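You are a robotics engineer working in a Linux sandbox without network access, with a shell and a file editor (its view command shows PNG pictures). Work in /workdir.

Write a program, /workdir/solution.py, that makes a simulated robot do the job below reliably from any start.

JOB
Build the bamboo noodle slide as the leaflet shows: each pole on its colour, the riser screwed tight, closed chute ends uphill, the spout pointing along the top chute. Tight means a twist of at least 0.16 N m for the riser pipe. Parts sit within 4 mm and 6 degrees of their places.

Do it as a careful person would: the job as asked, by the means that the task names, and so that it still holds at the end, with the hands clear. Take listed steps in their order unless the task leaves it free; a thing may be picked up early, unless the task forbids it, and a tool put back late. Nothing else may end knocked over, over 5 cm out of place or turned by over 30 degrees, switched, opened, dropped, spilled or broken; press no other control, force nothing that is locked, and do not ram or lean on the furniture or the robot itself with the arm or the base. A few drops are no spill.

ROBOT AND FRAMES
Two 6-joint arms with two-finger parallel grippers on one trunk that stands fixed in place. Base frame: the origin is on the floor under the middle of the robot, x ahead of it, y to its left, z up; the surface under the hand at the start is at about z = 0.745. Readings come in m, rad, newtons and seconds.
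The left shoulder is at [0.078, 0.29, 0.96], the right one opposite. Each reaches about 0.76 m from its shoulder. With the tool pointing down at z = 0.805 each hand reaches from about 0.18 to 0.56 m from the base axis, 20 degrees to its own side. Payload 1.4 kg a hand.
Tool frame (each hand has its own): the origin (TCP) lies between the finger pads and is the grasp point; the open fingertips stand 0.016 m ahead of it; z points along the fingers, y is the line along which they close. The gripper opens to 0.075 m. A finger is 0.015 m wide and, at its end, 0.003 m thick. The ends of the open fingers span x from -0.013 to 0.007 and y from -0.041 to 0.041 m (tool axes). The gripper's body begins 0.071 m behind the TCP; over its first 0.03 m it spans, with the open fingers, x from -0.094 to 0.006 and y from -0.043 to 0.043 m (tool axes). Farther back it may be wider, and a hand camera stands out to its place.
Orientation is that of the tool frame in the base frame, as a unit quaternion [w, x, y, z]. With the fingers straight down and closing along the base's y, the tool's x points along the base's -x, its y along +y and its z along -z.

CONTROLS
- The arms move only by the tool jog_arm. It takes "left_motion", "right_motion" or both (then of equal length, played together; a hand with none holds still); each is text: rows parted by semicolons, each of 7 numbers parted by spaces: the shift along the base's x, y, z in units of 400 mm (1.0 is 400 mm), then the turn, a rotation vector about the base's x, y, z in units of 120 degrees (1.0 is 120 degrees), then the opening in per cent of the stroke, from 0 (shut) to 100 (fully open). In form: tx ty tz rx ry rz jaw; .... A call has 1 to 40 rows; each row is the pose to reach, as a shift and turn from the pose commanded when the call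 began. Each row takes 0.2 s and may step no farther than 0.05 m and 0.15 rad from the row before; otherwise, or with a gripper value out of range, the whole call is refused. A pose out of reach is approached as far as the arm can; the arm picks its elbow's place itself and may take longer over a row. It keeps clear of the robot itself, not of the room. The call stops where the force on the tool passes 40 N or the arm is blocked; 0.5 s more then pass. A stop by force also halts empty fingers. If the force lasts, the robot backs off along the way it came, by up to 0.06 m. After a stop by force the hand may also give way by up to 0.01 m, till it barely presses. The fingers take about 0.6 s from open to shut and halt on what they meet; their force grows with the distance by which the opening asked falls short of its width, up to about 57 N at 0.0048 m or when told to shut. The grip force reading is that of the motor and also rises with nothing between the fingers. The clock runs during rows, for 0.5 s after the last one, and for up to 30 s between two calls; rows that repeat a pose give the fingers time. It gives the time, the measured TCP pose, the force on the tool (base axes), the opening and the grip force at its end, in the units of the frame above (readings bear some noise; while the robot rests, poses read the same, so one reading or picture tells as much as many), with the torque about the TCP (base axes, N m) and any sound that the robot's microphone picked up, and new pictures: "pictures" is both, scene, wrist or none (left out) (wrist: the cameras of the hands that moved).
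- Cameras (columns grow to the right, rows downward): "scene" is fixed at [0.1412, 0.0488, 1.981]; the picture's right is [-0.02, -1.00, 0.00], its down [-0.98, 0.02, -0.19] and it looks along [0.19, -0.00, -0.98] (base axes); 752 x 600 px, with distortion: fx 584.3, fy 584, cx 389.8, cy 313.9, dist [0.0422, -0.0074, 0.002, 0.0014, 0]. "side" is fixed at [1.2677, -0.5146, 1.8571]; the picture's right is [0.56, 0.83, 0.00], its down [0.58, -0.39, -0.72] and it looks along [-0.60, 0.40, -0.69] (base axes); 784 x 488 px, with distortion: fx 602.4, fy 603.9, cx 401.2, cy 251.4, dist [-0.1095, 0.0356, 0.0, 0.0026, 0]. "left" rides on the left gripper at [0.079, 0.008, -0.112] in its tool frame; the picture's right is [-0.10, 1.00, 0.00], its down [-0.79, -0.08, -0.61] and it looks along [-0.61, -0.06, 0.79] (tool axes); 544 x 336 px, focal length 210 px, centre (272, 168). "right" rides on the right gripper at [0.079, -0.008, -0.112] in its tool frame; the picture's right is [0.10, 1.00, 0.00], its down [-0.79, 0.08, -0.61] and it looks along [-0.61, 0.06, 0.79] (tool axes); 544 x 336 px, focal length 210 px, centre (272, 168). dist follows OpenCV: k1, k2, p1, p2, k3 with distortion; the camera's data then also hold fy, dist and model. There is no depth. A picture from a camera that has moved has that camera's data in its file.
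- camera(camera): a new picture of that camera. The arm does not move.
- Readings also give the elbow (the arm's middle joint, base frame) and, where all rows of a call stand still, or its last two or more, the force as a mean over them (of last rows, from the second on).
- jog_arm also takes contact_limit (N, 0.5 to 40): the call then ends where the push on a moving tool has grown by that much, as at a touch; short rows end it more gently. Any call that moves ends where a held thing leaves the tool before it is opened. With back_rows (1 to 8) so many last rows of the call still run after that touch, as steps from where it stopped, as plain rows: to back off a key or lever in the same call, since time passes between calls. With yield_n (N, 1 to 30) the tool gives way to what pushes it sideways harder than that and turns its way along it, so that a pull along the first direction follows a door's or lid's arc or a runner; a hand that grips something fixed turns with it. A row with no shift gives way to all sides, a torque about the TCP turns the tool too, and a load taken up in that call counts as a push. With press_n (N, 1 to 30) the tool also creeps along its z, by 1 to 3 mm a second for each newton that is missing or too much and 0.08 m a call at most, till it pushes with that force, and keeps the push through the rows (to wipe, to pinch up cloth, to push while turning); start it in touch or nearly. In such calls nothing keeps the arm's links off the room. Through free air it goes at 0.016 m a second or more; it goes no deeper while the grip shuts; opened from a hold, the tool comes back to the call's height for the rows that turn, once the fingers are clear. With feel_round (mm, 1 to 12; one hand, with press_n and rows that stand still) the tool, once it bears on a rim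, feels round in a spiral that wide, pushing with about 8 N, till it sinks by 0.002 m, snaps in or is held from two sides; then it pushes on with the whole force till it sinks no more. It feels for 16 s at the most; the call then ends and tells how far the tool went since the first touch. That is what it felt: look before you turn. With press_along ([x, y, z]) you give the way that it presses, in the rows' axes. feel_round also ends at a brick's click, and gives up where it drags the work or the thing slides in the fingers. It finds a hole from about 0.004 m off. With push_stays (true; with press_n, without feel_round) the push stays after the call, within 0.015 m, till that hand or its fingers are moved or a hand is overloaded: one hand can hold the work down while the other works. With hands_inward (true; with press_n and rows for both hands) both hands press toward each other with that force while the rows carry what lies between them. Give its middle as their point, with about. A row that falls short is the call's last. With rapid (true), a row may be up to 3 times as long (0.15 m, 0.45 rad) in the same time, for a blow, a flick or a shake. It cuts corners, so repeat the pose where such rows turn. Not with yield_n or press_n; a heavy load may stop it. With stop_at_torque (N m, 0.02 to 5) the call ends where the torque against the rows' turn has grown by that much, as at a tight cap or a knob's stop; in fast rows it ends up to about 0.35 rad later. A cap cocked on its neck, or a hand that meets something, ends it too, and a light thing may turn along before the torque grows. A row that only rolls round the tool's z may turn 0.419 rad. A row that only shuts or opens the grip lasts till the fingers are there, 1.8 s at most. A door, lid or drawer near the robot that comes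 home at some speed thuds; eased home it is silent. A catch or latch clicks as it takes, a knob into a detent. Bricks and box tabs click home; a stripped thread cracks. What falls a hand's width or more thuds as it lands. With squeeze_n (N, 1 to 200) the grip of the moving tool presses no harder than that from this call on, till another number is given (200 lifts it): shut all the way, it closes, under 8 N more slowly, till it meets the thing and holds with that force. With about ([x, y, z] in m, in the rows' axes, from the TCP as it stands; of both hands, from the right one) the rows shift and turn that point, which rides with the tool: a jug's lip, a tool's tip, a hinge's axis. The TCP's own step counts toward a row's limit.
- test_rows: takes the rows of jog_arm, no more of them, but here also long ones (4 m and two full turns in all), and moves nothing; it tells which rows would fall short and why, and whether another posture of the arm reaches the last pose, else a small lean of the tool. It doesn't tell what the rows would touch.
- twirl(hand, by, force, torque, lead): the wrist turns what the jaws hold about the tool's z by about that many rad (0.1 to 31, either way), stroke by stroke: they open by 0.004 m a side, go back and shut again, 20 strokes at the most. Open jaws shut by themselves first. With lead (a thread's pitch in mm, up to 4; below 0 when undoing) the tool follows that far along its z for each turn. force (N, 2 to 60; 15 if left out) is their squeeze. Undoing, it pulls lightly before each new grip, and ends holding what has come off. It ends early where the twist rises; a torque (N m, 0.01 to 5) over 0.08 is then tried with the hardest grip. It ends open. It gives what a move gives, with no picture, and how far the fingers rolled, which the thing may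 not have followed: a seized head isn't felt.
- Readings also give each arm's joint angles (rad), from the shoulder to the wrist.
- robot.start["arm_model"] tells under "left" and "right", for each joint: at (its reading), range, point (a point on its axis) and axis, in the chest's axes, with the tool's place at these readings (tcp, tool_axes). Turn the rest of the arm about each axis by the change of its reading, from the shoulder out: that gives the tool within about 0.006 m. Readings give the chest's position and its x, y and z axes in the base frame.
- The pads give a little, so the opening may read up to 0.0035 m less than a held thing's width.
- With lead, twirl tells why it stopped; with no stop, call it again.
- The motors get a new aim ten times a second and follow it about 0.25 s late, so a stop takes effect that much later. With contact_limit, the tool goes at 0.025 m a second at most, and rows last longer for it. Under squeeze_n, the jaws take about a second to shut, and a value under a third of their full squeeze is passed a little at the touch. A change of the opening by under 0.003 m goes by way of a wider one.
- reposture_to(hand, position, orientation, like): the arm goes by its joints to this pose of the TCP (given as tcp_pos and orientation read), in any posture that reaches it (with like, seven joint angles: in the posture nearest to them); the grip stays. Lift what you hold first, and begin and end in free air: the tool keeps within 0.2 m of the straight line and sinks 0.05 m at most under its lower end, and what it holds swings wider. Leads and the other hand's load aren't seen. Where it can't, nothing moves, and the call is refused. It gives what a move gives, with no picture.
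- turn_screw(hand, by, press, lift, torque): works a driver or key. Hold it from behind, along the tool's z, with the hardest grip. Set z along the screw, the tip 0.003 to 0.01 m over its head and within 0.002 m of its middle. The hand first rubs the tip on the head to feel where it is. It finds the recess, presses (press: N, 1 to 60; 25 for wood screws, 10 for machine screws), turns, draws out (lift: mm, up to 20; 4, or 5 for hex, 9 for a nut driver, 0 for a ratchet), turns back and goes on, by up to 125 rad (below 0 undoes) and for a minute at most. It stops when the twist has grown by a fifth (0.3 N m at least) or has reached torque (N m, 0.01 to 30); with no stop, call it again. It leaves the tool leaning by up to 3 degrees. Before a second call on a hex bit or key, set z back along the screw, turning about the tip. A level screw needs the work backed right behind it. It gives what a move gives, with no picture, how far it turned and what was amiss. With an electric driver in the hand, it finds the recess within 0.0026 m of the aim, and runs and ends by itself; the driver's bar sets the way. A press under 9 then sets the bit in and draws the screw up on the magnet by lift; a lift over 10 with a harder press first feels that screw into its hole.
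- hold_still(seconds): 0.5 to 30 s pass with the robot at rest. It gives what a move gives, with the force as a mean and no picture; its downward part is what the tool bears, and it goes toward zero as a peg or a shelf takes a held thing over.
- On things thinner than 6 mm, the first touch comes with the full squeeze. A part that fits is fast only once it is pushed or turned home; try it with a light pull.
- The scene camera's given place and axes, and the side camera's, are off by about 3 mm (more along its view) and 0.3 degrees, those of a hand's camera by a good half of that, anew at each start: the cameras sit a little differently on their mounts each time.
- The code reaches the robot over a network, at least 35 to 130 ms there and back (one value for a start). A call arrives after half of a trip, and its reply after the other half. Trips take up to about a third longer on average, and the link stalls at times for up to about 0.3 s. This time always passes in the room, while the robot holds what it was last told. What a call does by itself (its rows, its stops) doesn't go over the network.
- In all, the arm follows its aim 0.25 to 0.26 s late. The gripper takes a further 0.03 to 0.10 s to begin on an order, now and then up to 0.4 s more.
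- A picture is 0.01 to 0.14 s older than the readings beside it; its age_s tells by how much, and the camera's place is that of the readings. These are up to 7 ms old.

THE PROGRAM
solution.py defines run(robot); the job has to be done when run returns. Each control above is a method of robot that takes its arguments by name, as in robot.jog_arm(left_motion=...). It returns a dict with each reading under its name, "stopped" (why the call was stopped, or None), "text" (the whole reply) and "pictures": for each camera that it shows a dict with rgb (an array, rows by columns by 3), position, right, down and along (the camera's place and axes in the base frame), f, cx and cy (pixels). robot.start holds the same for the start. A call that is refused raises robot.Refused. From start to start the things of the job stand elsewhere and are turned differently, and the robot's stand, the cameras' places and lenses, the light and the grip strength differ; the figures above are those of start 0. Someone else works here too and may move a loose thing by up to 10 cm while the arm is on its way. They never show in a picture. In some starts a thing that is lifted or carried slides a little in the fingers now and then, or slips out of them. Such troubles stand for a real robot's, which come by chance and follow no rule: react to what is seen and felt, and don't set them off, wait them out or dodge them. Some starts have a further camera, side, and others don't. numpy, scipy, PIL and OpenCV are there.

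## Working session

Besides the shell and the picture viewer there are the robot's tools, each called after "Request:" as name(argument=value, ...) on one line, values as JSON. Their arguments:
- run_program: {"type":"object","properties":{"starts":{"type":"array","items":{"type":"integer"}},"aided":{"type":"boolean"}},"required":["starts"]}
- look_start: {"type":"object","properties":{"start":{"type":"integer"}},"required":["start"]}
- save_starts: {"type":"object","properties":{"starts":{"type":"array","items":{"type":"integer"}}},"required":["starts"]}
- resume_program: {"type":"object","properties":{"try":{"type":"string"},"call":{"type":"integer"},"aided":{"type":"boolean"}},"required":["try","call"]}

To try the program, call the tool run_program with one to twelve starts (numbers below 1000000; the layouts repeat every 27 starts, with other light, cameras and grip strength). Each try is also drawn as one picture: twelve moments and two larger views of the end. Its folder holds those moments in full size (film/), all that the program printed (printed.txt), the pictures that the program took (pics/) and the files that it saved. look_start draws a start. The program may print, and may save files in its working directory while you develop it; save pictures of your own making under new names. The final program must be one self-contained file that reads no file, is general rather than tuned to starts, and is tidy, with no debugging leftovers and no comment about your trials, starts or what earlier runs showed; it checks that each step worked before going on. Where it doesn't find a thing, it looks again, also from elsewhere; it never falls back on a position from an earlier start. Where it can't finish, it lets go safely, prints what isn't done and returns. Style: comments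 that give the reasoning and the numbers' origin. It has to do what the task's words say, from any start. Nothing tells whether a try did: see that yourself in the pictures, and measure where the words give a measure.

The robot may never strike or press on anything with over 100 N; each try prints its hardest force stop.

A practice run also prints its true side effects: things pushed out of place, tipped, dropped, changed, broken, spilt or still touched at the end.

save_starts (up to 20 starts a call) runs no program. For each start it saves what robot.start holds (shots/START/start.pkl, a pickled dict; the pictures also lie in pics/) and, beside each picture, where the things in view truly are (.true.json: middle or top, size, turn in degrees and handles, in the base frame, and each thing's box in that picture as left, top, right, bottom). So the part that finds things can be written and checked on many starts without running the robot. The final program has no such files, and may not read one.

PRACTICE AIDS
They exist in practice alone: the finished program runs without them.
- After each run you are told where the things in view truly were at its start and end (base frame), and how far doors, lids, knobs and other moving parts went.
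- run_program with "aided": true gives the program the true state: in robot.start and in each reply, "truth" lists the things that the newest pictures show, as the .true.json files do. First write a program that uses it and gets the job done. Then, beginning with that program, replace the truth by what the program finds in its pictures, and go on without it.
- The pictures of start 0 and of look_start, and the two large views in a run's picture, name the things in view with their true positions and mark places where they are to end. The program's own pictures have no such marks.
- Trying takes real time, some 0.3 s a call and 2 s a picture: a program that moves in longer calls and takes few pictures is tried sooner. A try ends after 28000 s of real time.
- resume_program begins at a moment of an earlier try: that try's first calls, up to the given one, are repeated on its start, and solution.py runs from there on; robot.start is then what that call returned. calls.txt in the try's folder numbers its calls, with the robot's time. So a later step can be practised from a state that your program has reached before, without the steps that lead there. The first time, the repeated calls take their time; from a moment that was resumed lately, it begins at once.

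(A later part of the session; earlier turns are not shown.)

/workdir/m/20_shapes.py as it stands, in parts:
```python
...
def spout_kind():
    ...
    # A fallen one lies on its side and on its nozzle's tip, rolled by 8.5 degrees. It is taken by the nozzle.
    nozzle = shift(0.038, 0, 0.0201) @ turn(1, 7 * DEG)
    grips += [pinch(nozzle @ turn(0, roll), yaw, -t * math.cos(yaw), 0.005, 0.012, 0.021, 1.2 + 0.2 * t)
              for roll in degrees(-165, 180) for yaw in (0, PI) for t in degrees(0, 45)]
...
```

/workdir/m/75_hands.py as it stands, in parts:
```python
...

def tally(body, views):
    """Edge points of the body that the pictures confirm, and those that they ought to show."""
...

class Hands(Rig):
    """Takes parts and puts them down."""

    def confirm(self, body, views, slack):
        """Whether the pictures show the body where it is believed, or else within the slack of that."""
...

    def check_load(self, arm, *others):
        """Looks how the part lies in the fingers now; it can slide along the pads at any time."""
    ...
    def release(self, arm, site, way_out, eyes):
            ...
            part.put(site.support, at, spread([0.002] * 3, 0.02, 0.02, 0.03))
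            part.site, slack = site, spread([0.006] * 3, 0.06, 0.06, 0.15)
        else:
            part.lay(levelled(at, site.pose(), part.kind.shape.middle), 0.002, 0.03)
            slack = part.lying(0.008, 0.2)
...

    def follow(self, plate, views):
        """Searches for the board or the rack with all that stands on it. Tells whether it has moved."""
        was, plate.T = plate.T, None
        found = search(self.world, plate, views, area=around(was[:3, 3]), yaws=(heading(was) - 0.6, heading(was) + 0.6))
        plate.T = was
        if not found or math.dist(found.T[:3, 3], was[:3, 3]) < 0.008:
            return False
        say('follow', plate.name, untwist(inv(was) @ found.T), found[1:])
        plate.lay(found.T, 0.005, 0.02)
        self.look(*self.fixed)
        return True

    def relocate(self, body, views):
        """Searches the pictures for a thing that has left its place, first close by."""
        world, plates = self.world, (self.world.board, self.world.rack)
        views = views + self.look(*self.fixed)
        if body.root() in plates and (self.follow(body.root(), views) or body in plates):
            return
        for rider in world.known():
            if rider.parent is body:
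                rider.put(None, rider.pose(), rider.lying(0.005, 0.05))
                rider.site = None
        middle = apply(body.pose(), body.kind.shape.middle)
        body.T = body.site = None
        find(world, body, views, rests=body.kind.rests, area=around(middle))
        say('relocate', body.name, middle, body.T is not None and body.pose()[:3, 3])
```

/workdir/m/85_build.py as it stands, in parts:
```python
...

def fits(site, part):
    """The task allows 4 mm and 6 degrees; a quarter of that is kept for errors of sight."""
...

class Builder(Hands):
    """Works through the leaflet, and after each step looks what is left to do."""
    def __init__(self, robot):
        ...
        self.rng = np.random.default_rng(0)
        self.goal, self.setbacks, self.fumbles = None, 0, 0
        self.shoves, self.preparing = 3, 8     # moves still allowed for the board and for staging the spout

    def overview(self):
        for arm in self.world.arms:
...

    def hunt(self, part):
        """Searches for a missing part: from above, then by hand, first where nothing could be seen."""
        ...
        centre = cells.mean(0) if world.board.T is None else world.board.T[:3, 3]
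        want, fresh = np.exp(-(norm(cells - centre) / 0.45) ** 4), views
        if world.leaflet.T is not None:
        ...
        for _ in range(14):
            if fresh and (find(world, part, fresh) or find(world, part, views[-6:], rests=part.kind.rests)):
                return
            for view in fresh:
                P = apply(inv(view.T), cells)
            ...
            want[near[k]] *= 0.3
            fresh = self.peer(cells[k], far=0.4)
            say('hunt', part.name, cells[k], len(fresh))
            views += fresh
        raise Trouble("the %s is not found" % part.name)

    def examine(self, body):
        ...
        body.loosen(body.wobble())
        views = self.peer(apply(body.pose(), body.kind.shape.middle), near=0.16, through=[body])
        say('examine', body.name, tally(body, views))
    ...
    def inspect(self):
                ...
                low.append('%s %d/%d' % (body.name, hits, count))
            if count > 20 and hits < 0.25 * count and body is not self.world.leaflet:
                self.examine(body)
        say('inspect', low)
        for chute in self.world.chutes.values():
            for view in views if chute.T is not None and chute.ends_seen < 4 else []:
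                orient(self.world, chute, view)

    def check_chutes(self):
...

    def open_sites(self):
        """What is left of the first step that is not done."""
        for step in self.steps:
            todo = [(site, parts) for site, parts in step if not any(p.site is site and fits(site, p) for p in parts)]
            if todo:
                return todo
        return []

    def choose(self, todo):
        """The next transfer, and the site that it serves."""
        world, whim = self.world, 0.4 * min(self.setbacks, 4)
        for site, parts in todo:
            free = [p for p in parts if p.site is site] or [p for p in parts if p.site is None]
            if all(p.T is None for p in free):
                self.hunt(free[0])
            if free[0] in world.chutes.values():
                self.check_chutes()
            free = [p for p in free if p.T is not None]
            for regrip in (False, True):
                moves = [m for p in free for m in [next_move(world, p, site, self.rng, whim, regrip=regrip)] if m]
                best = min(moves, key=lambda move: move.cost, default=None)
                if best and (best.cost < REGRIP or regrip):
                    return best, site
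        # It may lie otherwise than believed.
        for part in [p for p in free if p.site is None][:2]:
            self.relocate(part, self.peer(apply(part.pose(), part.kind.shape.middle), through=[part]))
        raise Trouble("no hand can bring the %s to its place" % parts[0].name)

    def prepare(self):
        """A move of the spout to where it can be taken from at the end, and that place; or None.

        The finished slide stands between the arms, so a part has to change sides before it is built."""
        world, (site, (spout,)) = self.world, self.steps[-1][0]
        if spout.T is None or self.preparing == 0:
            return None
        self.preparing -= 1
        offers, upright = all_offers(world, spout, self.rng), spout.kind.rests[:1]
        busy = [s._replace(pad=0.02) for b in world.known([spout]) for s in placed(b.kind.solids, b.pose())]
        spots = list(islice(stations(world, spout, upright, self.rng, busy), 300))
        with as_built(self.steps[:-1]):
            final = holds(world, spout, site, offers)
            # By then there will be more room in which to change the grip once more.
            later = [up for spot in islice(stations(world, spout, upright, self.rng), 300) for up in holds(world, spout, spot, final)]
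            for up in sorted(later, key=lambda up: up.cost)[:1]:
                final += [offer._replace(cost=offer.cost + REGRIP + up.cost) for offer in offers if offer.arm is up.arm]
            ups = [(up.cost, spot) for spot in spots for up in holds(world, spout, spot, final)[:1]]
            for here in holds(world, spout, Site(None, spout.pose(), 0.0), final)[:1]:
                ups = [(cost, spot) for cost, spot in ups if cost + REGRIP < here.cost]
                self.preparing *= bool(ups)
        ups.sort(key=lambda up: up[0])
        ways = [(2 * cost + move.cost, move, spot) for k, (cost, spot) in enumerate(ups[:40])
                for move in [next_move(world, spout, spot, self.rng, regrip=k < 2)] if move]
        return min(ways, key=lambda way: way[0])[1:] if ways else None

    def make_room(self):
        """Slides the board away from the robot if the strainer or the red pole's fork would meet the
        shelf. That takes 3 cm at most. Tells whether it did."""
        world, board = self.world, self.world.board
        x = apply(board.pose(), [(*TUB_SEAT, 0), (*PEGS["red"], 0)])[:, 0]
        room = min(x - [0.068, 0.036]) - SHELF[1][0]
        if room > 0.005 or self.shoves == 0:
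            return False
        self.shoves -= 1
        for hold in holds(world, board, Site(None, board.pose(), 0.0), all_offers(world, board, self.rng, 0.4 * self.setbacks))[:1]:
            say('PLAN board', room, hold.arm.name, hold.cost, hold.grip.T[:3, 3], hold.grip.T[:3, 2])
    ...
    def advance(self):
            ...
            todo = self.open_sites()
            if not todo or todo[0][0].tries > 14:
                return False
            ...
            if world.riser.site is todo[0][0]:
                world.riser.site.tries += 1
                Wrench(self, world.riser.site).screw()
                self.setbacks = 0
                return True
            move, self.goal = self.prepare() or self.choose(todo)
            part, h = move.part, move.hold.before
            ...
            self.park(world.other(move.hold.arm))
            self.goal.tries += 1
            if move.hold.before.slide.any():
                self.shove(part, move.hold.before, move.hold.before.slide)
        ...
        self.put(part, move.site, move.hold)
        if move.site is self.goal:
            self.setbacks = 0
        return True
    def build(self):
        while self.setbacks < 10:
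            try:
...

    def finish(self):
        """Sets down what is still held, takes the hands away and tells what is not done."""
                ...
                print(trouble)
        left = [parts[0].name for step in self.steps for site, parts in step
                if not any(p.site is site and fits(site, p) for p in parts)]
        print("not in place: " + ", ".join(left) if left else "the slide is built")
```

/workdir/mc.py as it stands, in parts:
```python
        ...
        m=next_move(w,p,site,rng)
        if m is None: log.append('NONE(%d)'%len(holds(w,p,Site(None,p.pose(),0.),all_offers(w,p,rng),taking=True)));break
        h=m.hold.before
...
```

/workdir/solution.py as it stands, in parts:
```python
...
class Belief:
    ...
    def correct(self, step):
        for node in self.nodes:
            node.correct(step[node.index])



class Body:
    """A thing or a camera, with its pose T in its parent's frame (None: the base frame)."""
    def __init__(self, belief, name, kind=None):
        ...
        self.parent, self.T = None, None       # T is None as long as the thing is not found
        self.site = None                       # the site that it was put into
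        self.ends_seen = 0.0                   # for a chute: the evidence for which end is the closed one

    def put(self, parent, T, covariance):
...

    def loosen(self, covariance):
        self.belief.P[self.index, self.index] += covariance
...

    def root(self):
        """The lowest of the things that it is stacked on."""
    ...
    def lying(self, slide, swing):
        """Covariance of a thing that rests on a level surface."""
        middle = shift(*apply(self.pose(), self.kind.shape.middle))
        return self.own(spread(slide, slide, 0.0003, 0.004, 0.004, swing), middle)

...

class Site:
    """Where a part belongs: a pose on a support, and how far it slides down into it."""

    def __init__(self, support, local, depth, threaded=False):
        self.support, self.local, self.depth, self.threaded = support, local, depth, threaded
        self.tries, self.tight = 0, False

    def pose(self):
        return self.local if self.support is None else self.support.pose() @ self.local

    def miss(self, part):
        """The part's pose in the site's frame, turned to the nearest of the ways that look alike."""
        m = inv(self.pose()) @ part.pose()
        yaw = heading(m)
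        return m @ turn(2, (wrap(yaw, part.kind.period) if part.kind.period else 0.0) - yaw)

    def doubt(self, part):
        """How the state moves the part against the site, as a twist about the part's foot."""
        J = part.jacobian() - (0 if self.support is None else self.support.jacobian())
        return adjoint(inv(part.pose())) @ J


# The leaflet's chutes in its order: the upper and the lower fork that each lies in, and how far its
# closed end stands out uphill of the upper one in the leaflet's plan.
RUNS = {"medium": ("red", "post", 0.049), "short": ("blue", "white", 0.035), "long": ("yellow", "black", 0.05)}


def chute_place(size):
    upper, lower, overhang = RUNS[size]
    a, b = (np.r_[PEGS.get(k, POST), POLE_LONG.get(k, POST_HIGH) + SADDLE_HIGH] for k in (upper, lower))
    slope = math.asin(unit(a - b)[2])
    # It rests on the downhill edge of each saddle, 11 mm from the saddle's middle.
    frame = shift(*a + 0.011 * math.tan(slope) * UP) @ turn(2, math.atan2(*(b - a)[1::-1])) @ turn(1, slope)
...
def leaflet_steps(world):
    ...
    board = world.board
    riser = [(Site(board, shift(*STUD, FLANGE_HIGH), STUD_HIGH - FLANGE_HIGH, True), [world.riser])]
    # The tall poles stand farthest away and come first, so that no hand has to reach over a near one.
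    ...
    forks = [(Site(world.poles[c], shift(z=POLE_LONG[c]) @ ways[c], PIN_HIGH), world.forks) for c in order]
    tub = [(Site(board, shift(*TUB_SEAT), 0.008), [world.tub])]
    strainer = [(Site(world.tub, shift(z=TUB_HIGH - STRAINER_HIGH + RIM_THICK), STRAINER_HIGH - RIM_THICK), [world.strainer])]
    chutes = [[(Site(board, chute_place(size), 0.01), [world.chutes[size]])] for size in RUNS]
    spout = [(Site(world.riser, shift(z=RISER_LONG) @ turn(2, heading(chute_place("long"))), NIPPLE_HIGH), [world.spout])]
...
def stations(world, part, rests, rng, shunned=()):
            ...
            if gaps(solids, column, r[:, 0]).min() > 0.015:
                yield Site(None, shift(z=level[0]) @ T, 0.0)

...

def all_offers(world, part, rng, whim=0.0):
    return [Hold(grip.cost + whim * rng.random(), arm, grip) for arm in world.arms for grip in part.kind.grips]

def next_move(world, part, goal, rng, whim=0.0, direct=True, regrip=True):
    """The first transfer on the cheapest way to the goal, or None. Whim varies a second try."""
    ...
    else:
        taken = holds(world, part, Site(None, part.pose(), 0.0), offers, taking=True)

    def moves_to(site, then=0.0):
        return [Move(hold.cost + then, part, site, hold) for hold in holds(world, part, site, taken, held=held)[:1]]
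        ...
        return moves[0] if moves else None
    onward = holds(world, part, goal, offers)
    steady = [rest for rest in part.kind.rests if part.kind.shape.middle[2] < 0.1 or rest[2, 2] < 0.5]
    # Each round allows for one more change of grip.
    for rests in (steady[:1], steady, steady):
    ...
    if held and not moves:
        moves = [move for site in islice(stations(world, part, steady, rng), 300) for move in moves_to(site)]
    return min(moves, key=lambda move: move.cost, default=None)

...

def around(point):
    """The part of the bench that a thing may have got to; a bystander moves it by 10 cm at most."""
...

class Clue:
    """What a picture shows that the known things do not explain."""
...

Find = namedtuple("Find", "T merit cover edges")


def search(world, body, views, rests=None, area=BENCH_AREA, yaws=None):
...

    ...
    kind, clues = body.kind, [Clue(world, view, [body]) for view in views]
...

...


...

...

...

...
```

```bash
cd /workdir && export OMP_NUM_THREADS=1; sleep 45; cat v/a.txt | tail -5; (timeout 570 python3 mc.py spout 12 0 > v/a.txt 2>&1 &) ; timeout 500 python3 mc.py riser 12 0; cat v/a.txt
```

```text
8 lay 8 white pole [ 0.351 -0.197  0.78 ] [0.8 0.7 0. ] r30 l10 ok 46s
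9 lay 6 blue pole [ 0.358 -0.14   0.78 ] [-0.3  1.   0. ] r30 ok 0s
10 lay 7 blue pole [ 0.389 -0.282  0.761] [0.5 0.9 0. ] r30 ok 0s
11 lay 3 blue pole [ 0.513 -0.071  0.761] [-0.5  0.9  0. ] r30 r30 ok 61s
pole 12 of 12
0 lay 22 riser [0.446 0.063 0.78 ] [0.8 0.6 0. ] l31 ok 0s
1 lay 14 riser [0.348 0.191 0.78 ] [0.8 0.6 0. ] l31 ok 0s
2 lay 26 riser [0.387 0.086 0.78 ] [-0.8 -0.6  0. ] l31 ok 0s
3 lay 13 riser [0.33  0.169 0.78 ] [-0.7  0.7  0. ] l31 ok 0s
4 lay 12 riser [0.55  0.065 0.762] [-0.4 -0.9  0. ] l31 ok 0s
5 lay 18 riser [0.389 0.053 0.78 ] [ 0.8 -0.6  0. ] r31 ok 0s
6 lay 12 riser [0.457 0.067 0.78 ] [-0.9  0.3  0. ] l31 ok 0s
7 lay 21 riser [0.459 0.066 0.78 ] [-0.2  1.   0. ] l31 ok 0s
8 lay 8 riser [0.454 0.096 0.78 ] [-0.1 -1.   0. ] l31 ok 0s
9 lay 6 riser [ 0.426 -0.087  0.78 ] [ 0.2 -1.   0. ] r31 ok 0s
10 lay 7 riser [ 0.497 -0.121  0.762] [-0.3 -1.   0. ] r14 ok 0s
11 lay 3 riser [0.466 0.094 0.78 ] [ 0.6 -0.8  0. ] r31 ok 0s
riser 12 of 12
```

```bash
cd /workdir && sleep 200; cat v/a.txt
```

```text
0 lay 22 spout [0.47  0.285 0.757] [-0.1  1.   0. ] NONE(4) 11s
1 lay 14 spout [ 0.28  -0.239  0.757] [-0.3 -1.   0. ] NONE(0) 0s
2 lay 26 spout [0.354 0.319 0.757] [ 0.8 -0.6  0. ] l12 ok 0s
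3 lay 13 spout [ 0.302 -0.148  0.757] [-0.9 -0.4  0. ] NONE(7) 11s
4 lay 12 spout [0.371 0.358 0.757] [-0.3 -0.9  0. ] NONE(1) 13s
5 lay 18 spout [ 0.243 -0.247  0.762] [ 0.  0. -1.] NONE(28) 12s
6 lay 12 spout [0.382 0.408 0.757] [-0.7  0.7  0. ] NONE(4) 12s
7 lay 21 spout [ 0.303 -0.353  0.762] [ 0. -0. -1.] NONE(46) 11s
8 lay 8 spout [ 0.444 -0.044  0.776] [-0.9 -0.5  0. ] NONE(0) 0s
9 lay 6 spout [0.376 0.064 0.776] [ 0.4 -0.9  0. ] NONE(0) 0s
10 lay 7 spout [0.412 0.28  0.757] [0.9 0.4 0. ] l12 ok 0s
11 lay 3 spout [0.411 0.422 0.757] [-0.1  1.   0. ] NONE(5) 12s
spout 2 of 12
```

```bash
cd /workdir && cat > e1.py <<'E'
exec(open('ed.py').read())
edit(20,("nozzle = shift(0.038, 0, 0.0201)","nozzle = shift(0.032, 0, 0.0208)"),("-t * math.cos(yaw), 0.005, 0.012, 0.021,","-t * math.cos(yaw), 0.004, 0.012, 0.019,"))
edit(30,("        self.site = None                       # the site that it was put into\n","        self.site = None                       # the site that it was put into\n        self.lost_at = None                    # where it went missing, till it has been searched for there\n"),
("    def loosen(self, covariance):",'''    def lose(self):
        self.lost_at = self.middle()
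        self.parent = self.T = self.site = None

    def loosen(self, covariance):'''),
("    def root(self):",'''    def middle(self):
        return apply(self.pose(), self.kind.shape.middle)

    def root(self):'''),
('''        middle = shift(*apply(self.pose(), self.kind.shape.middle))
        return self.own(spread(slide, slide, 0.0003, 0.004, 0.004, swing), middle)''','''        return self.own(spread(slide, slide, 0.0003, 0.004, 0.004, swing), shift(*self.middle()))'''),
("step[node.index])\n\n\n\n","step[node.index])\n\n\n"))
edit(55,(("class Site:","    def doubt(self"),'''class Site:
    """Where a part belongs: a pose on a support, and how far it slides down into it. Along the guided
    axes a peg or a fork leaves it no choice."""

    def __init__(self, support, local, depth=0.0, guided=(0, 1), threaded=False):
        self.support, self.local, self.depth, self.guided, self.threaded = support, local, depth, guided, threaded
        self.tries, self.tight, self.passed = 0, False, False

    def pose(self):
        return self.local if self.support is None else self.support.pose() @ self.local

    def on_board(self):
        """Its pose if all that lies under it were exactly in place."""
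        return self.support.site.on_board() @ self.local if self.support.site else self.pose()

    def miss(self, part, frame=None):
        """The part's pose in the site's frame, turned to the nearest of the ways that look alike."""
        m = inv(self.pose() if frame is None else frame) @ part.pose()
        yaw = heading(m)
        return m @ turn(2, (wrap(yaw, part.kind.period) if part.kind.period else 0.0) - yaw)

    def fits(self, part):
        """The task allows 4 mm and 6 degrees. Some of that is kept for errors of sight: less with each
        try, and none once the part has passed. Along a guided axis half of a miss is such an error."""
        if part.site is not self or self.threaded:
            return part.site is self and self.tight
        kept, middle = 0 if self.passed else max(1.2 - 0.2 * self.tries, 0), part.kind.shape.middle
        misses = np.array([self.miss(part), self.miss(part, self.on_board())])
        off = (apply(misses, middle) - middle) * [0.5 if axis in self.guided else 1 for axis in range(3)]
        return norm(off).max() < 0.004 - 0.0015 * kept and norm(rotvec(misses)).max() < (6 - 1.5 * kept) * DEG

'''),
("STUD_HIGH - FLANGE_HIGH, True)","STUD_HIGH - FLANGE_HIGH, threaded=True)"),
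("shift(*TUB_SEAT), 0.008)","shift(*TUB_SEAT), 0.008, ())"),
("    strainer = [(Site(world.tub, shift(z=TUB_HIGH - STRAINER_HIGH + RIM_THICK), STRAINER_HIGH - RIM_THICK), [world.strainer])]",
"    sunk = STRAINER_HIGH - RIM_THICK\n    strainer = [(Site(world.tub, shift(z=TUB_HIGH - sunk), sunk, ()), [world.strainer])]"),
("chute_place(size), 0.01)","chute_place(size), 0.01, (1,))"))
edit(60,("yield Site(None, shift(z=level[0]) @ T, 0.0)","yield Site(None, shift(z=level[0]) @ T)"),
("def all_offers(",'''def lies_over(world, part):
    """A part that lies on or over this one, so that lifting would drive the two into each other."""
    balls = apply(part.pose(), part.kind.balls[:, :3]) + UP * np.linspace(0, RISE + 0.01, 6)[:, None, None]
    for other in world.known([part]):
        gap = gaps(placed(other.kind.solids, other.pose()), balls, part.kind.balls[:, 3]).min(1)
        if other.kind.balls is not None and gap.min() < min(gap[0], 0) - 0.005:
            return other
    return None


def all_offers('''),
("def next_move(",'''def ways_to_take(world, part, offers):
    return [] if lies_over(world, part) else holds(world, part, Site(None, part.pose()), offers, taking=True)


def steady_rests(kind):
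    """The tallest pipes would not stand safely on their own."""
    return [rest for rest in kind.rests if kind.shape.middle[2] < 0.1 or rest[2, 2] < 0.5]


def set_aside(world, part, taken, rng, held=False):
    """The cheapest move of the part, with one of these holds, to any free place; or None."""
    rests = steady_rests(part.kind)
    for some in (rests[:1], rests) if taken else ():
        moves = [Move(hold.cost, part, site, hold) for site in islice(stations(world, part, some, rng), 150)
                 for hold in holds(world, part, site, taken, held=held)[:1]]
        if moves:
            return min(moves, key=lambda move: move.cost)
    return None


def dig_out(world, part, rng):
    """The first move toward getting a part into the open: its own, or one of what hinders it most."""
    tried = []
    while part and part not in tried:
        tried.append(part)
        offers = all_offers(world, part, rng)
        move = set_aside(world, part, ways_to_take(world, part, offers), rng)
        if move:
            return move

        def relief(other):
            T, other.T = other.T, None
            count = len(ways_to_take(world, part, offers))
            other.T = T
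            return count - math.dist(other.middle(), part.middle()) + 0.1 * (other in world.chutes.values())

        near = [b for b in world.known(tried + [world.riser]) if b.kind.balls is not None
                and math.dist(b.middle()[:2], part.middle()[:2]) < 0.1 + b.kind.shape.radius]
        part = lies_over(world, part) or max(near, key=relief, default=None)
    return None


def next_move('''),
("        taken = holds(world, part, Site(None, part.pose(), 0.0), offers, taking=True)\n\n    def moves_to","        taken = ways_to_take(world, part, offers)\n\n    def moves_to"),
('''    onward = holds(world, part, goal, offers)
    steady = [rest for rest in part.kind.rests if part.kind.shape.middle[2] < 0.1 or rest[2, 2] < 0.5]
''','''    onward, steady = holds(world, part, goal, offers), steady_rests(part.kind)
'''),
('''        moves = [move for site in islice(stations(world, part, steady, rng), 300) for move in moves_to(site)]
''','''        return set_aside(world, part, taken, rng, held)
'''))
edit(65,(("def around(point)","class Clue"),'''def around(point, reach=0.14):
    """The part of the bench that a thing may have got to; a bystander moves it by 10 cm at most."""
    return np.maximum(point[:2] - reach, BENCH_AREA[0]), np.minimum(point[:2] + reach, BENCH_AREA[1])


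def main_paints(shape):
    return tuple(m for m in set(shape.paint) if shape.areas[shape.paint == m].sum() > 0.2 * shape.areas.sum())


'''),
('''Find = namedtuple("Find", "T merit cover edges")
''','''# A pose, with the shares of the shape's surface and of its edges that the pictures bear out.
Find = namedtuple("Find", "T merit cover edges")
NOTHING = Find(None, 0.0, 0.0, 0.0)


def convincing(found, edges=0.45):
    return found.cover > 0.08 and found.edges > edges
'''),
('''"""The pose within the area that explains the pictures best, or None if none is convincing.

    Colours''','''"""The pose, flat on the bench within the area, that explains the pictures best.

    Colours'''),
("    paints = tuple(m for m in set(shape.paint) if shape.areas[shape.paint == m].sum() > 0.2 * shape.areas.sum())\n    ring, guesses = wreath(1.4 * shape.radius, TABLE_Z, 0, 12)[:, :3], []","    paints, ring, guesses = main_paints(shape), wreath(1.4 * shape.radius, TABLE_Z, 0, 12)[:, :3], []"),
("    if not finds:\n        return None\n","    if not finds:\n        return NOTHING\n"),
("    return best if best.cover > 0.08 and best.edges > 0.45 else None\n",'''    return best


def search_askew(world, body, views, area):
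    """The same for a part that may lean on other things or lie on top of them, turned anyhow.

    Random poses that cover a spot of the right colour are improved step by step."""
    shape, clues, rng = body.kind.shape, [Clue(world, view, [body]) for view in views], np.random.default_rng(0)
    solids = FURNITURE[:1] + [s for b in world.known([body]) for s in placed(b.kind.solids, b.pose())]
    skin, scale = shape.scatter(80)[0], np.r_[[0.008] * 3, [min(0.012 / shape.radius, 0.3)] * 3]
    spots = rng.uniform((*area[0], TABLE_Z), (*area[1], 1.06), (100000, 3))
    spots = spots[np.minimum(gaps(solids, spots, 0.0), spots[:, 2] - TABLE_Z) < FAR]
    spots = spots[np.argsort(-sum(clue.hint(main_paints(shape), spots) for clue in clues))[:400]]

    def score(poses):
        """It has to touch something, and may not sink into the bench or the board."""
        points = apply(poses, skin)
        over = points[..., 2] - level_under(world, points[..., :2].reshape(-1, 2)).reshape(len(poses), -1)
        afloat = np.minimum(gaps(solids, points, 0.0), over).min(1)
        return (sum(clue.cover(shape, poses, 80)[0] for clue in clues) / len(clues)
                - 15 * (np.maximum(afloat - 0.004, 0) + np.maximum(-over.min(1) - 0.002, 0)))

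    def jitter(poses, size, count):
        return poses[:, None] @ shift(*shape.middle) @ twist(size * scale * rng.normal(size=(count, 6))) @ shift(*-shape.middle)

    poses = shift(*rng.choice(spots, 12000).T)
    poses[:, :3, :3] = Rotation.from_quat(rng.normal(size=(len(poses), 4))).as_matrix()
    poses = poses @ shift(*-rng.choice(skin, len(poses)).T)
    scores = score(poses)
    for size, keep in ((2, 120), (1.4, 80), (1, 60), (1, 40), (0.7, 40), (0.5, 30), (0.3, 30)):
        best = poses[np.argsort(-scores)[:keep]]
        tried = np.concatenate([best[:, None], jitter(best, size, 30)], 1)
        scores = score(tried.reshape(-1, 4, 4)).reshape(keep, -1)
        poses, scores = tried[np.arange(keep), scores.argmax(1)], scores.max(1)
    A = adjoint(shift(*shape.middle))
    slack = A @ spread(0.5 * scale) @ A.T
    best = max((judge(world, shape, clues, T, slack) for T in poses[np.argsort(-scores)[:10]]), key=lambda found: found.merit)
    return max(best, judge(world, shape, clues, best.T, slack / 2), key=lambda found: found.merit)


def search_fallen(world, body, views, area):
    """A free pose can be bent to match more edges, so it has to beat a flat one clearly."""
    flat = search(world, body, views, body.kind.rests, area)
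    askew = NOTHING if flat.edges > 0.8 else search_askew(world, body, views, area)
    say('  fallen', body.name, flat[1:], askew[1:])
    return askew if askew.merit > 1.15 * flat.merit else flat
'''),
(('''    found = search(world, body, views, **how) if body.T is None else None''',"\n\ndef find_all"),'''    found = search(world, body, views, **how) if body.T is None else NOTHING
    if convincing(found):
        body.lay(found.T, 0.005, 0.02 + 0.001 / body.kind.shape.radius)
        body.ends_seen = 0.0
    return convincing(found)
'''))
edit(70,(("class Dropped(Trouble):","def paced("),""),
('''                part.put(None, part.pose(), np.zeros((6, 6)))
                self.jaws(arm, arm.grip.opening)
                raise Dropped(part)''','''                part.lose()
                self.jaws(arm, arm.grip.opening)
                raise Trouble("the %s has left the fingers" % part.name)'''),
("        q = viewpoints(self.world, arm, np.asarray(target, float), near, far, 0.035, through=through, steep=0.5)\n",
"        # Parts that are not known may lie anywhere on the bench.\n        low = [block((0.15, -1, 0.6), (2, 1, TABLE_Z + 0.03))]\n        q = viewpoints(self.world, arm, np.asarray(target, float), near, far, 0.035, low, through, steep=0.5)\n"))
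h=open('m/75_hands.py').read();b=open('m/85_build.py').read()
cut=lambda s,a,z:s[s.index(a):s.index(z) if z else len(s)]
open('m/72_lookout.py','w').write('''# ----------------------------------------------------------------------------------------- looking

'''+cut(h,'def tally','class Hands')+'''class Lookout(Rig):
    """Finds the things and keeps track of them."""

'''+cut(h,'    def confirm','    def check_load')+cut(b,'    def overview','    def hunt')+'''    def follow(self, plate, views):
        """Searches for the board or the rack with all that stands on it. Tells whether it has moved."""
        was, plate.T = plate.T, None
        found = search(self.world, plate, views, area=around(was[:3, 3]), yaws=(heading(was) - 0.6, heading(was) + 0.6))
        plate.T = was
        if not convincing(found) or math.dist(found.T[:3, 3], was[:3, 3]) < 0.008:
            return False
        say('follow', plate.name, untwist(inv(was) @ found.T), found[1:])
        plate.lay(found.T, 0.005, 0.02)
        self.look(*self.fixed)
        return True

    def locate(self, part, views, area):
        """Searches the area for a part that may have fallen, and makes sure of it from close by."""
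        world, middle = self.world, part.kind.shape.middle
        guess, part.lost_at = search_fallen(world, part, views, area), None
        if not convincing(guess, 0.25):
            return False
        at = apply(guess.T, middle)
        close = self.peer(at) + self.peer(at)
        found = search_fallen(world, part, views[-4:] + close, around(at, 0.06))
        mark(world, 'locate')
        say('locate', part.name, at, len(close), found[1:], found.T is not None and (apply(found.T, middle), found.T[:3, 2]))
        if convincing(found, 0.5):
            part.lay(found.T, 0.003, 0.03)
            part.loosen(part.own(spread(0, 0, 0.001, 0.02, 0.02, 0), shift(*part.middle())))
            part.ends_seen = 0.0
            self.look(*[view.camera.name for view in close[-1:]], *self.fixed)
        return part.T is not None

    def relocate(self, body, views):
        """Searches for a thing that the pictures do not show in its place."""
        world, plates = self.world, (self.world.board, self.world.rack)
        if body.root() in plates and (self.follow(body.root(), views + self.look(*self.fixed)) or body in plates):
            return
        views, site = views + self.overview(), body.site
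        for rider in world.known():
            if rider.parent is body:
                rider.put(None, rider.pose(), rider.lying(0.005, 0.05))
                rider.site = None
        body.lose()
        if self.locate(body, views, around(body.lost_at)) and site and site.support.T is not None:
            # It may turn out to be in its site after all.
            if norm(site.miss(body)[:2, 3]) < 0.005 and abs(site.miss(body)[2, 3]) < site.depth:
                body.put(site.support, body.kind.like(body.pose(), site.pose()), 9 * spread([0.0005] * 3, [0.008] * 3))
                body.site = site

'''+cut(b,'    def hunt','    def open_sites').rstrip()+'\n')
edit(72,("            if fresh and (find(world, part, fresh) or find(world, part, views[-6:], rests=part.kind.rests)):\n                return\n",
"            if fresh and (find(world, part, fresh) or (part.kind.balls is not None and self.locate(part, fresh, area))):\n                return\n"),
("want, fresh = np.exp(-(norm(cells - centre) / 0.45) ** 4), views","want, fresh, area = np.exp(-(norm(cells - centre) / 0.45) ** 4), views, BENCH_AREA"),
("            fresh = self.peer(cells[k], far=0.4)\n","            fresh, area = self.peer(cells[k], far=0.4), around(cells[k], 0.2)\n"),
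("            views += fresh\n        raise","        raise"),
("self.peer(apply(body.pose(), body.kind.shape.middle), near","self.peer(body.middle(), near"),
("        say('inspect', low)\n","        say('inspect', low)\n        for part in self.world.things:\n            if part.lost_at is not None:\n                self.locate(part, views, around(part.lost_at, 0.2))\n"),
("            if count > 20 and hits < 0.25 * count and body is not self.world.leaflet:","            if count > 20 and hits < 0.25 * count and body is not self.world.leaflet:"))
edit(75,(("def tally","class Hands"),""),("class Hands(Rig)","class Hands(Lookout)"),(("    def confirm","    def check_load"),""),(("\n    def follow",None),""),
("            part.site, slack = site, spread([0.006] * 3, 0.06, 0.06, 0.15)\n","            part.site, slack = site, spread([0.006] * 3, 0.06, 0.06, 0.15)\n            site.tries, site.tight, site.passed = site.tries + 1, False, False\n"))
edit(85,(("def fits(","class Builder"),""),(("    def overview","    def prepare"),'''    def open_sites(self):
        """What is left of the first step that is not done."""
        for step in self.steps:
            for site, parts in step:
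                site.passed = any(site.fits(part) for part in parts)
            todo = [(site, parts) for site, parts in step if not site.passed]
            if todo:
                return todo
        return []

    def choose(self, todo):
        """The next transfer, and the site that it serves."""
        world, whim = self.world, 0.4 * min(self.setbacks, 4)
        for site, parts in todo:
            free = [p for p in parts if p.site is site] or [p for p in parts if p.site is None]
            if all(p.T is None for p in free):
                self.hunt(free[0])
            if free[0] in world.chutes.values():
                self.check_chutes()
            free = [p for p in free if p.T is not None]
            for regrip in (False, True):
                moves = [m for p in free for m in [next_move(world, p, site, self.rng, whim, regrip=regrip)] if m]
                best = min(moves, key=lambda move: move.cost, default=None)
                if best and (best.cost < REGRIP or regrip):
                    return best, site
        # It may lie otherwise than believed. If a second look does not help, it is hemmed in.
        if free and self.setbacks % 2:
            self.buried = free[self.rng.integers(len(free))]
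        else:
            for part in [p for p in free if p.site is None][:2]:
                self.relocate(part, [])
        raise Trouble("no hand can bring the %s to its place" % parts[0].name)

    def unbury(self):
        """A move that helps to get at the part that is hemmed in, and where that move ends; or None."""
        move = self.buried and self.buried.T is not None and dig_out(self.world, self.buried, self.rng)
        if not move or move.part is self.buried:
            self.buried = None
        return (move, move.site) if move else None

'''),
("self.goal, self.setbacks, self.fumbles = None, 0, 0","self.goal, self.buried, self.setbacks, self.fumbles = None, None, 0, 0"),
("Site(None, spout.pose(), 0.0)","Site(None, spout.pose())"),("Site(None, board.pose(), 0.0)","Site(None, board.pose())"),
("            if not todo or todo[0][0].tries > 14:","            if not todo:"),
("                world.riser.site.tries += 1\n",""),("            self.goal.tries += 1\n",""),
("self.prepare() or self.choose(todo)","self.unbury() or self.prepare() or self.choose(todo)"),
("        if move.site is self.goal:\n","        if move.site.support:\n"),
(("        while self.setbacks < 10:","    def finish"),'''        # Without mishaps some 25 transfers are needed.
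        for _ in range(100):
            try:
                if self.setbacks > 11 or not self.advance():
                    return
            except (Trouble, self.robot.Refused) as trouble:
                say('TROUBLE', trouble)
                print(trouble)
                self.setbacks += 1

'''),
('''        left = [parts[0].name for step in self.steps for site, parts in step
                if not any(p.site is site and fits(site, p) for p in parts)]''','''        left = [parts[0].name for step in self.steps for site, parts in step if not any(site.fits(p) for p in parts)]'''))
E
python3 e1.py && python3 build.py x/full.py && python3 -m pyflakes solution.py 2>/dev/null | head; sed -i 's/Site(None,p.pose(),0.)/Site(None,p.pose())/' mc.py; grep -n "tries\|Dropped\|fits(" m/*.py | cut -c1-150
```

```text
m/55_sites.py:9:        self.tries, self.tight, self.passed = 0, False, False
m/55_sites.py:24:    def fits(self, part):
m/55_sites.py:29:        kept, middle = 0 if self.passed else max(1.2 - 0.2 * self.tries, 0), part.kind.shape.middle
m/75_hands.py:169:            site.tries, site.tight, site.passed = site.tries + 1, False, False
m/85_build.py:17:                site.passed = any(site.fits(part) for part in parts)
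m/85_build.py:153:        left = [parts[0].name for step in self.steps for site, parts in step if not any(site.fits(p) for p in parts)]
```

```bash
cd /workdir && cat > e1.py <<'E'
exec(open('ed.py').read())
edit(85,('''            for site, parts in step:
                site.passed = any(site.fits(part) for part in parts)
''','''            for site, parts in step:
                for part in parts:
                    if site.passed and part.site is site and not site.fits(part):
                        self.examine(part)
                site.passed = any(site.fits(part) for part in parts)
'''),
("    def choose(self, todo):",'''    def audit(self):
        """A last close look at the parts that only lie in their places and may have been nudged since."""
        world = self.world
        for part in (world.strainer, *world.chutes.values(), world.spout):
            if part.site:
                part.loosen(spread(0.0015, 0.0015, 0.0005, 0.01, 0.01, 0.01))
                # It is at its ends that a chute shows whether it has slid.
                for end in (0, -1) if part in world.chutes.values() else ():
                    self.peer(apply(part.pose(), part.kind.balls[end, :3]), through=[part])
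                self.examine(part)
                say('audit', part.name, part.site and part.site.miss(part)[:3, 3] * 1e3)
        self.overview()

    def choose(self, todo):'''),
('''            if not todo:
                return False
''','''            if not todo:
                self.audit()
                return bool(self.open_sites())
'''))
E
python3 e1.py
cat > x/drop.py <<'E'
class Clumsy(Builder):
    """practice only: opens the jaws on the way"""
    def setup(s,names,seed): s.names=names;s.done=set();s.r=np.random.default_rng(seed);s.armed=False
    def travel(s,arm,goal,but=()):
        p=arm.load
        s.armed=bool(p and hasattr(s,'done') and p not in s.done and any(n in p.name for n in s.names))
        super().travel(arm,goal,but)
    def jog(s,arm,postures,**o):
        if getattr(s,'armed',False):
            s.armed=False;p=arm.load;s.done.add(p);n=max(1,int(len(postures)*s.r.uniform(.1,1)))
            super().jog(arm,postures[:n]);say('INDUCED',p.name,p.middle())
            arm.opening=min(arm.grip.opening,STROKE);arm.load=None;p.lose();super().jog(arm,[arm.aimed]*3)
            raise Trouble('induced drop')
        super().jog(arm,postures,**o)
    def locate(s,part,views,area):
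        r=super().locate(part,views,area)
        T=s.robot.camera(camera='scene').get('truth')
        if T: say('  TRUE',[(t['centre'],t['size']) for t in T if part.name.split()[0] in t['name'] and part.name.split()[-1] in t['name'] and (part.T is None or math.dist(t['centre'],part.middle())<.05)])
        return r
def run(robot):
    rig=None
    try:
        rig=begin(robot,Clumsy);rig.setup(NAMES,int(rig.world.board.T[0,3]*1e5));rig.build();rig.finish();w=rig.world
        for step in rig.steps:
            for site,parts in step:
                for p in parts:
                    if p.site is site: m=site.miss(p);say('FINAL',p.name,(m[:3,3]*1e3).round(1),(rotvec(m)/DEG).round(1))
    except Exception: note(traceback.format_exc());print(traceback.format_exc()[-600:])
    finally: done()
NAMES=('pole','riser','fork','tub','strainer','chute','spout')
E
export OMP_NUM_THREADS=1; (timeout 500 python3 dry.py 1 0 > v/a.txt 2>&1 &) ; timeout 500 python3 dry.py 18 9; sleep 10; cat v/a.txt; python3 -c "
import json,glob;print(json.load(open(glob.glob('/workdir/shots/0/pics/*scene.true.json')[0]))['things'][3])"
```

```text
18 45s cpu, 407 calls 1072 s sim 319 pics, 20 transfers left: [] []
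9 37s cpu, 418 calls 1101 s sim 326 pics, 20 transfers left: [] []
1 76s cpu, 482 calls 1238 s sim 361 pics, 23 transfers left: [] ['[274 718s] TROUBLE the right arm finds no free way', '[274 718s] TROUBLE the right arm finds no free way', '[287 744s] TROUBLE the right arm finds no free way', '[287 744s] TROUBLE the right arm finds no free way']
{'name': 'long chute', 'centre': [0.385, 0.608, 0.757], 'size': [0.3, 0.052, 0.024], 'yaw': -167.0, 'tilt': 0, 'foot_top_z': [0.745, 0.769], 'box': [98, 243, 148, 385]}
```

```bash
cd /workdir && sed -i "s/(t\['centre'\],t\['size'\])/(t['centre'],t['yaw'],t['tilt'])/" x/drop.py && python3 build.py x/drop.py; grep -B3 "no free way" v/dry1.txt | cut -c1-170 | head -16
```

```text
[273 715s] shut 0.006 0.006 [-0.3  0.1 -0.4]
[274 718s] load tub [-0.  0.  0. -0. -0.  0.] [0 0] 0.006
[274 718s] then direct 0.37
[274 718s] TROUBLE the right arm finds no free way
[274 718s] then direct 0.37
[274 718s] TROUBLE the right arm finds no free way
--
[286 741s] shut 0.006 0.006 [-0.3  0.1 -0.4]
[287 744s] load tub [-0.  0. -0. -0. -0. -0.] [0 0] 0.006
[287 744s] then direct 0.37
[287 744s] TROUBLE the right arm finds no free way
[287 744s] then direct 0.37
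[287 744s] TROUBLE the right arm finds no free way
```

Request:
run_program(starts=[0,7], aided=true)

```text
start 0: the program ran to its end; ended at 4835 s after 2469 calls; force stops 1, the hardest at 46 N; side effects: fl fork3 on the floor; picture: runs/021_start0/film.png
truly, at the start (base frame, m): slide board middle [0.337, 0.154, 0.803], turned -89.0 degrees; medium chute middle [0.321, 0.507, 0.757], turned -180.0 degrees; short chute middle [0.284, 0.43, 0.757], turned 180.0 degrees; long chute middle [0.385, 0.608, 0.757], turned -167.0 degrees; red banded pole middle [0.471, -0.193, 0.808], turned -92.0 degrees; chute fork middle [0.517, 0.091, 0.765], turned -1.0 degrees; blue banded pole middle [0.473, -0.133, 0.836], turned -92.0 degrees; chute fork middle [0.544, -0.011, 0.765], turned -179.0 degrees; white banded pole middle [0.47, -0.253, 0.831], turned -92.0 degrees; chute fork middle [0.46, -0.321, 0.765], turned 99.0 degrees; yellow banded pole middle [0.533, -0.135, 0.87], turned -92.0 degrees; chute fork middle [0.659, -0.133, 0.765], turned 151.0 degrees; black banded pole middle [0.53, -0.254, 0.859], turned -92.0 degrees; chute fork middle [0.379, -0.279, 0.765], turned 1.0 degrees; bamboo spout middle [0.258, -0.317, 0.762], turned -11.0 degrees; wooden tub middle [0.271, -0.165, 0.769], turned -93.0 degrees
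truly, at the end (base frame, m): slide board middle [0.364, -0.072, 0.803], turned -125.0 degrees; medium chute middle [0.289, 0.602, 0.757], turned 178.0 degrees; short chute middle [0.197, 0.462, 0.757], turned -167.0 degrees; long chute middle [0.377, 0.658, 0.757], turned 178.0 degrees; red banded pole middle [0.215, -0.136, 0.808], turned 131.0 degrees; chute fork middle [0.601, 0.061, 0.756], turned -46.0 degrees; blue banded pole middle [0.337, -0.243, 0.836], turned -94.0 degrees; chute fork middle [0.347, -0.193, 0.776], turned -11.0 degrees; white banded pole middle [0.264, -0.191, 0.831], turned -165.0 degrees; chute fork middle [0.337, -0.242, 0.915], turned -58.0 degrees; yellow banded pole middle [0.486, -0.037, 0.87], turned -32.0 degrees; black banded pole middle [0.389, -0.176, 0.859], turned 138.0 degrees; chute fork middle [0.265, -0.19, 0.904], turned 123.0 degrees; bamboo spout middle [0.574, 0.556, 0.762], turned -160.0 degrees; wooden tub middle [0.426, -0.098, 0.789], turned 71.0 degrees; noodle basket middle [0.552, 0.436, 0.761], turned -88.0 degrees
induced drop
induced drop
induced drop
induced drop
induced drop
induced drop
induced drop
induced drop
induced drop
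induced drop
induced drop
induced drop
the hand does not get to the fork
it cannot be seen how the fork lies in the hand
the fork does not lie well in the fingers
the fork does not lie well in the fingers
the fork does not lie well in the fingers
the fork is not where it was
induced drop
the fork is not where it was
no hand can bring the tub to its place
no hand can bring the tub to its place
the fork has moved
the hand does not get to the fork
the fork does not go in
the board has moved
the board has moved
the left arm was stopped: stopped in row 4 (left hand): the arm was blocked (hand on something outside); the commanded pose is now the measured one
the left arm was stopped: stopped in row 20 (left hand): the arm was blocked (hand on something outside); the commanded pose is now the measured one
the left arm was stopped: stopped in row 27 (left hand): the arm was blocked; the commanded pose is now the measured one
the left arm was stopped: stopped in row 7 (left hand): the arm was blocked (hand on something outside); the commanded pose is now the measured one
the left arm was stopped: stopped in row 8 (left hand): the arm was blocked (hand on something outside); the commanded pose is now the measured one
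the left arm was stopped: stopped in row 5 (left hand): the arm was blocked (hand on something outside); the commanded pose is now the measured one
a straight move is out of the left arm's reach
the right arm was stopped: stopped in row 6 (right hand): the force on the tool passed its limit at 46 N (the readings are from after the stop); the commanded pose is now the measured one
the riser is not where it should be
the riser is not where it should be
the riser is not where it should be
the riser is not where it should be
the riser is not where it should be
the riser is not where it should be
the riser is not where it should be
the riser is not where it should be
the riser is not where it should be
the riser is not where it should be
the riser is not where it should be
the riser is not where it should be
not in place: riser, yellow pole, black pole, blue pole, white pole, fork, fork, fork, fork, fork, tub, strainer, medium chute, short chute, long chute, spout

start 7: the program ran to its end; ended at 4226 s after 2424 calls; force stops 1, the hardest at 40 N; side effects: none; picture: runs/021_start7/film.png
truly, at the start (base frame, m): slide board middle [0.344, -0.001, 0.803], turned -95.0 degrees; medium chute middle [0.341, 0.359, 0.757], turned 177.0 degrees; short chute middle [0.342, 0.264, 0.757], turned 179.0 degrees; long chute middle [0.44, 0.467, 0.757], turned 170.0 degrees; red banded pole middle [0.485, -0.357, 0.808], turned -95.0 degrees; chute fork middle [0.692, -0.357, 0.765], turned -28.0 degrees; blue banded pole middle [0.49, -0.297, 0.836], turned -95.0 degrees; chute fork middle [0.64, -0.336, 0.765], turned 179.0 degrees; white banded pole middle [0.48, -0.417, 0.831], turned -95.0 degrees; chute fork middle [0.555, -0.185, 0.765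], turned 98.0 degrees; yellow banded pole middle [0.549, -0.302, 0.87], turned -95.0 degrees; chute fork middle [0.303, -0.481, 0.765], turned 69.0 degrees; black banded pole middle [0.54, -0.422, 0.859], turned -95.0 degrees; chute fork middle [0.358, -0.421, 0.765], turned -83.0 degrees; bamboo spout middle [0.242, -0.424, 0.762], turned 5.0 degrees; wooden tub middle [0.28, -0.312, 0.769], turned -86.0 degrees
truly, at the end (base frame, m): slide board middle [0.344, 0.001, 0.803], turned -95.0 degrees; medium chute middle [0.341, 0.359, 0.757], turned 177.0 degrees; short chute middle [0.342, 0.264, 0.757], turned 179.0 degrees; long chute middle [0.44, 0.467, 0.757], turned 170.0 degrees; red banded pole middle [0.247, -0.13, 0.808], turned -105.0 degrees; chute fork middle [0.319, -0.152, 0.904], turned -9.0 degrees; blue banded pole middle [0.407, -0.16, 0.836], turned -125.0 degrees; chute fork middle [0.407, -0.159, 0.915], turned -5.0 degrees; white banded pole middle [0.319, -0.152, 0.831], turned 32.0 degrees; chute fork middle [0.247, -0.129, 0.858], turned -95.0 degrees; yellow banded pole middle [0.433, 0.093, 0.87], turned 68.0 degrees; chute fork middle [0.433, 0.092, 0.981], turned 85.0 degrees; black banded pole middle [0.418, -0.076, 0.859], turned 158.0 degrees; chute fork middle [0.418, -0.075, 0.961], turned -95.0 degrees; bamboo spout middle [0.421, -0.341, 0.757], turned 89.0 degrees; wooden tub middle [0.295, 0.114, 0.789], turned 170.0 degrees
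induced drop
induced drop
the riser does not go in
induced drop
induced drop
induced drop
induced drop
induced drop
induced drop
induced drop
induced drop
induced drop
the right arm was stopped: stopped in row 9 (right hand): the force on the tool passed its limit at 40 N (the readings are from after the stop); the commanded pose is now the measured one
induced drop
no hand can bring the fork to its place
no hand can bring the fork to its place
the hand does not get to the fork
the fork did not stay where it was put
the fork does not lie well in the fingers
the fork does not lie well in the fingers
the fork does not lie well in the fingers
the fork does not lie well in the fingers
the fork does not lie well in the fingers
no hand can bring the tub to its place
no hand can bring the tub to its place
induced drop
induced drop
no hand can bring the strainer to its place
no hand can bring the strainer to its place
no hand can bring the strainer to its place
no hand can bring the strainer to its place
no hand can bring the strainer to its place
no hand can bring the strainer to its place
no hand can bring the strainer to its place
no hand can bring the strainer to its place
no hand can bring the strainer to its place
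no hand can bring the strainer to its place
no hand can bring the strainer to its place
no hand can bring the strainer to its place
no hand can bring the strainer to its place
the yellow pole has left the fingers
no hand can bring the strainer to its place
no hand can bring the strainer to its place
no hand can bring the strainer to its place
no hand can bring the strainer to its place
not in place: strainer, medium chute, short chute, long chute, spout
```

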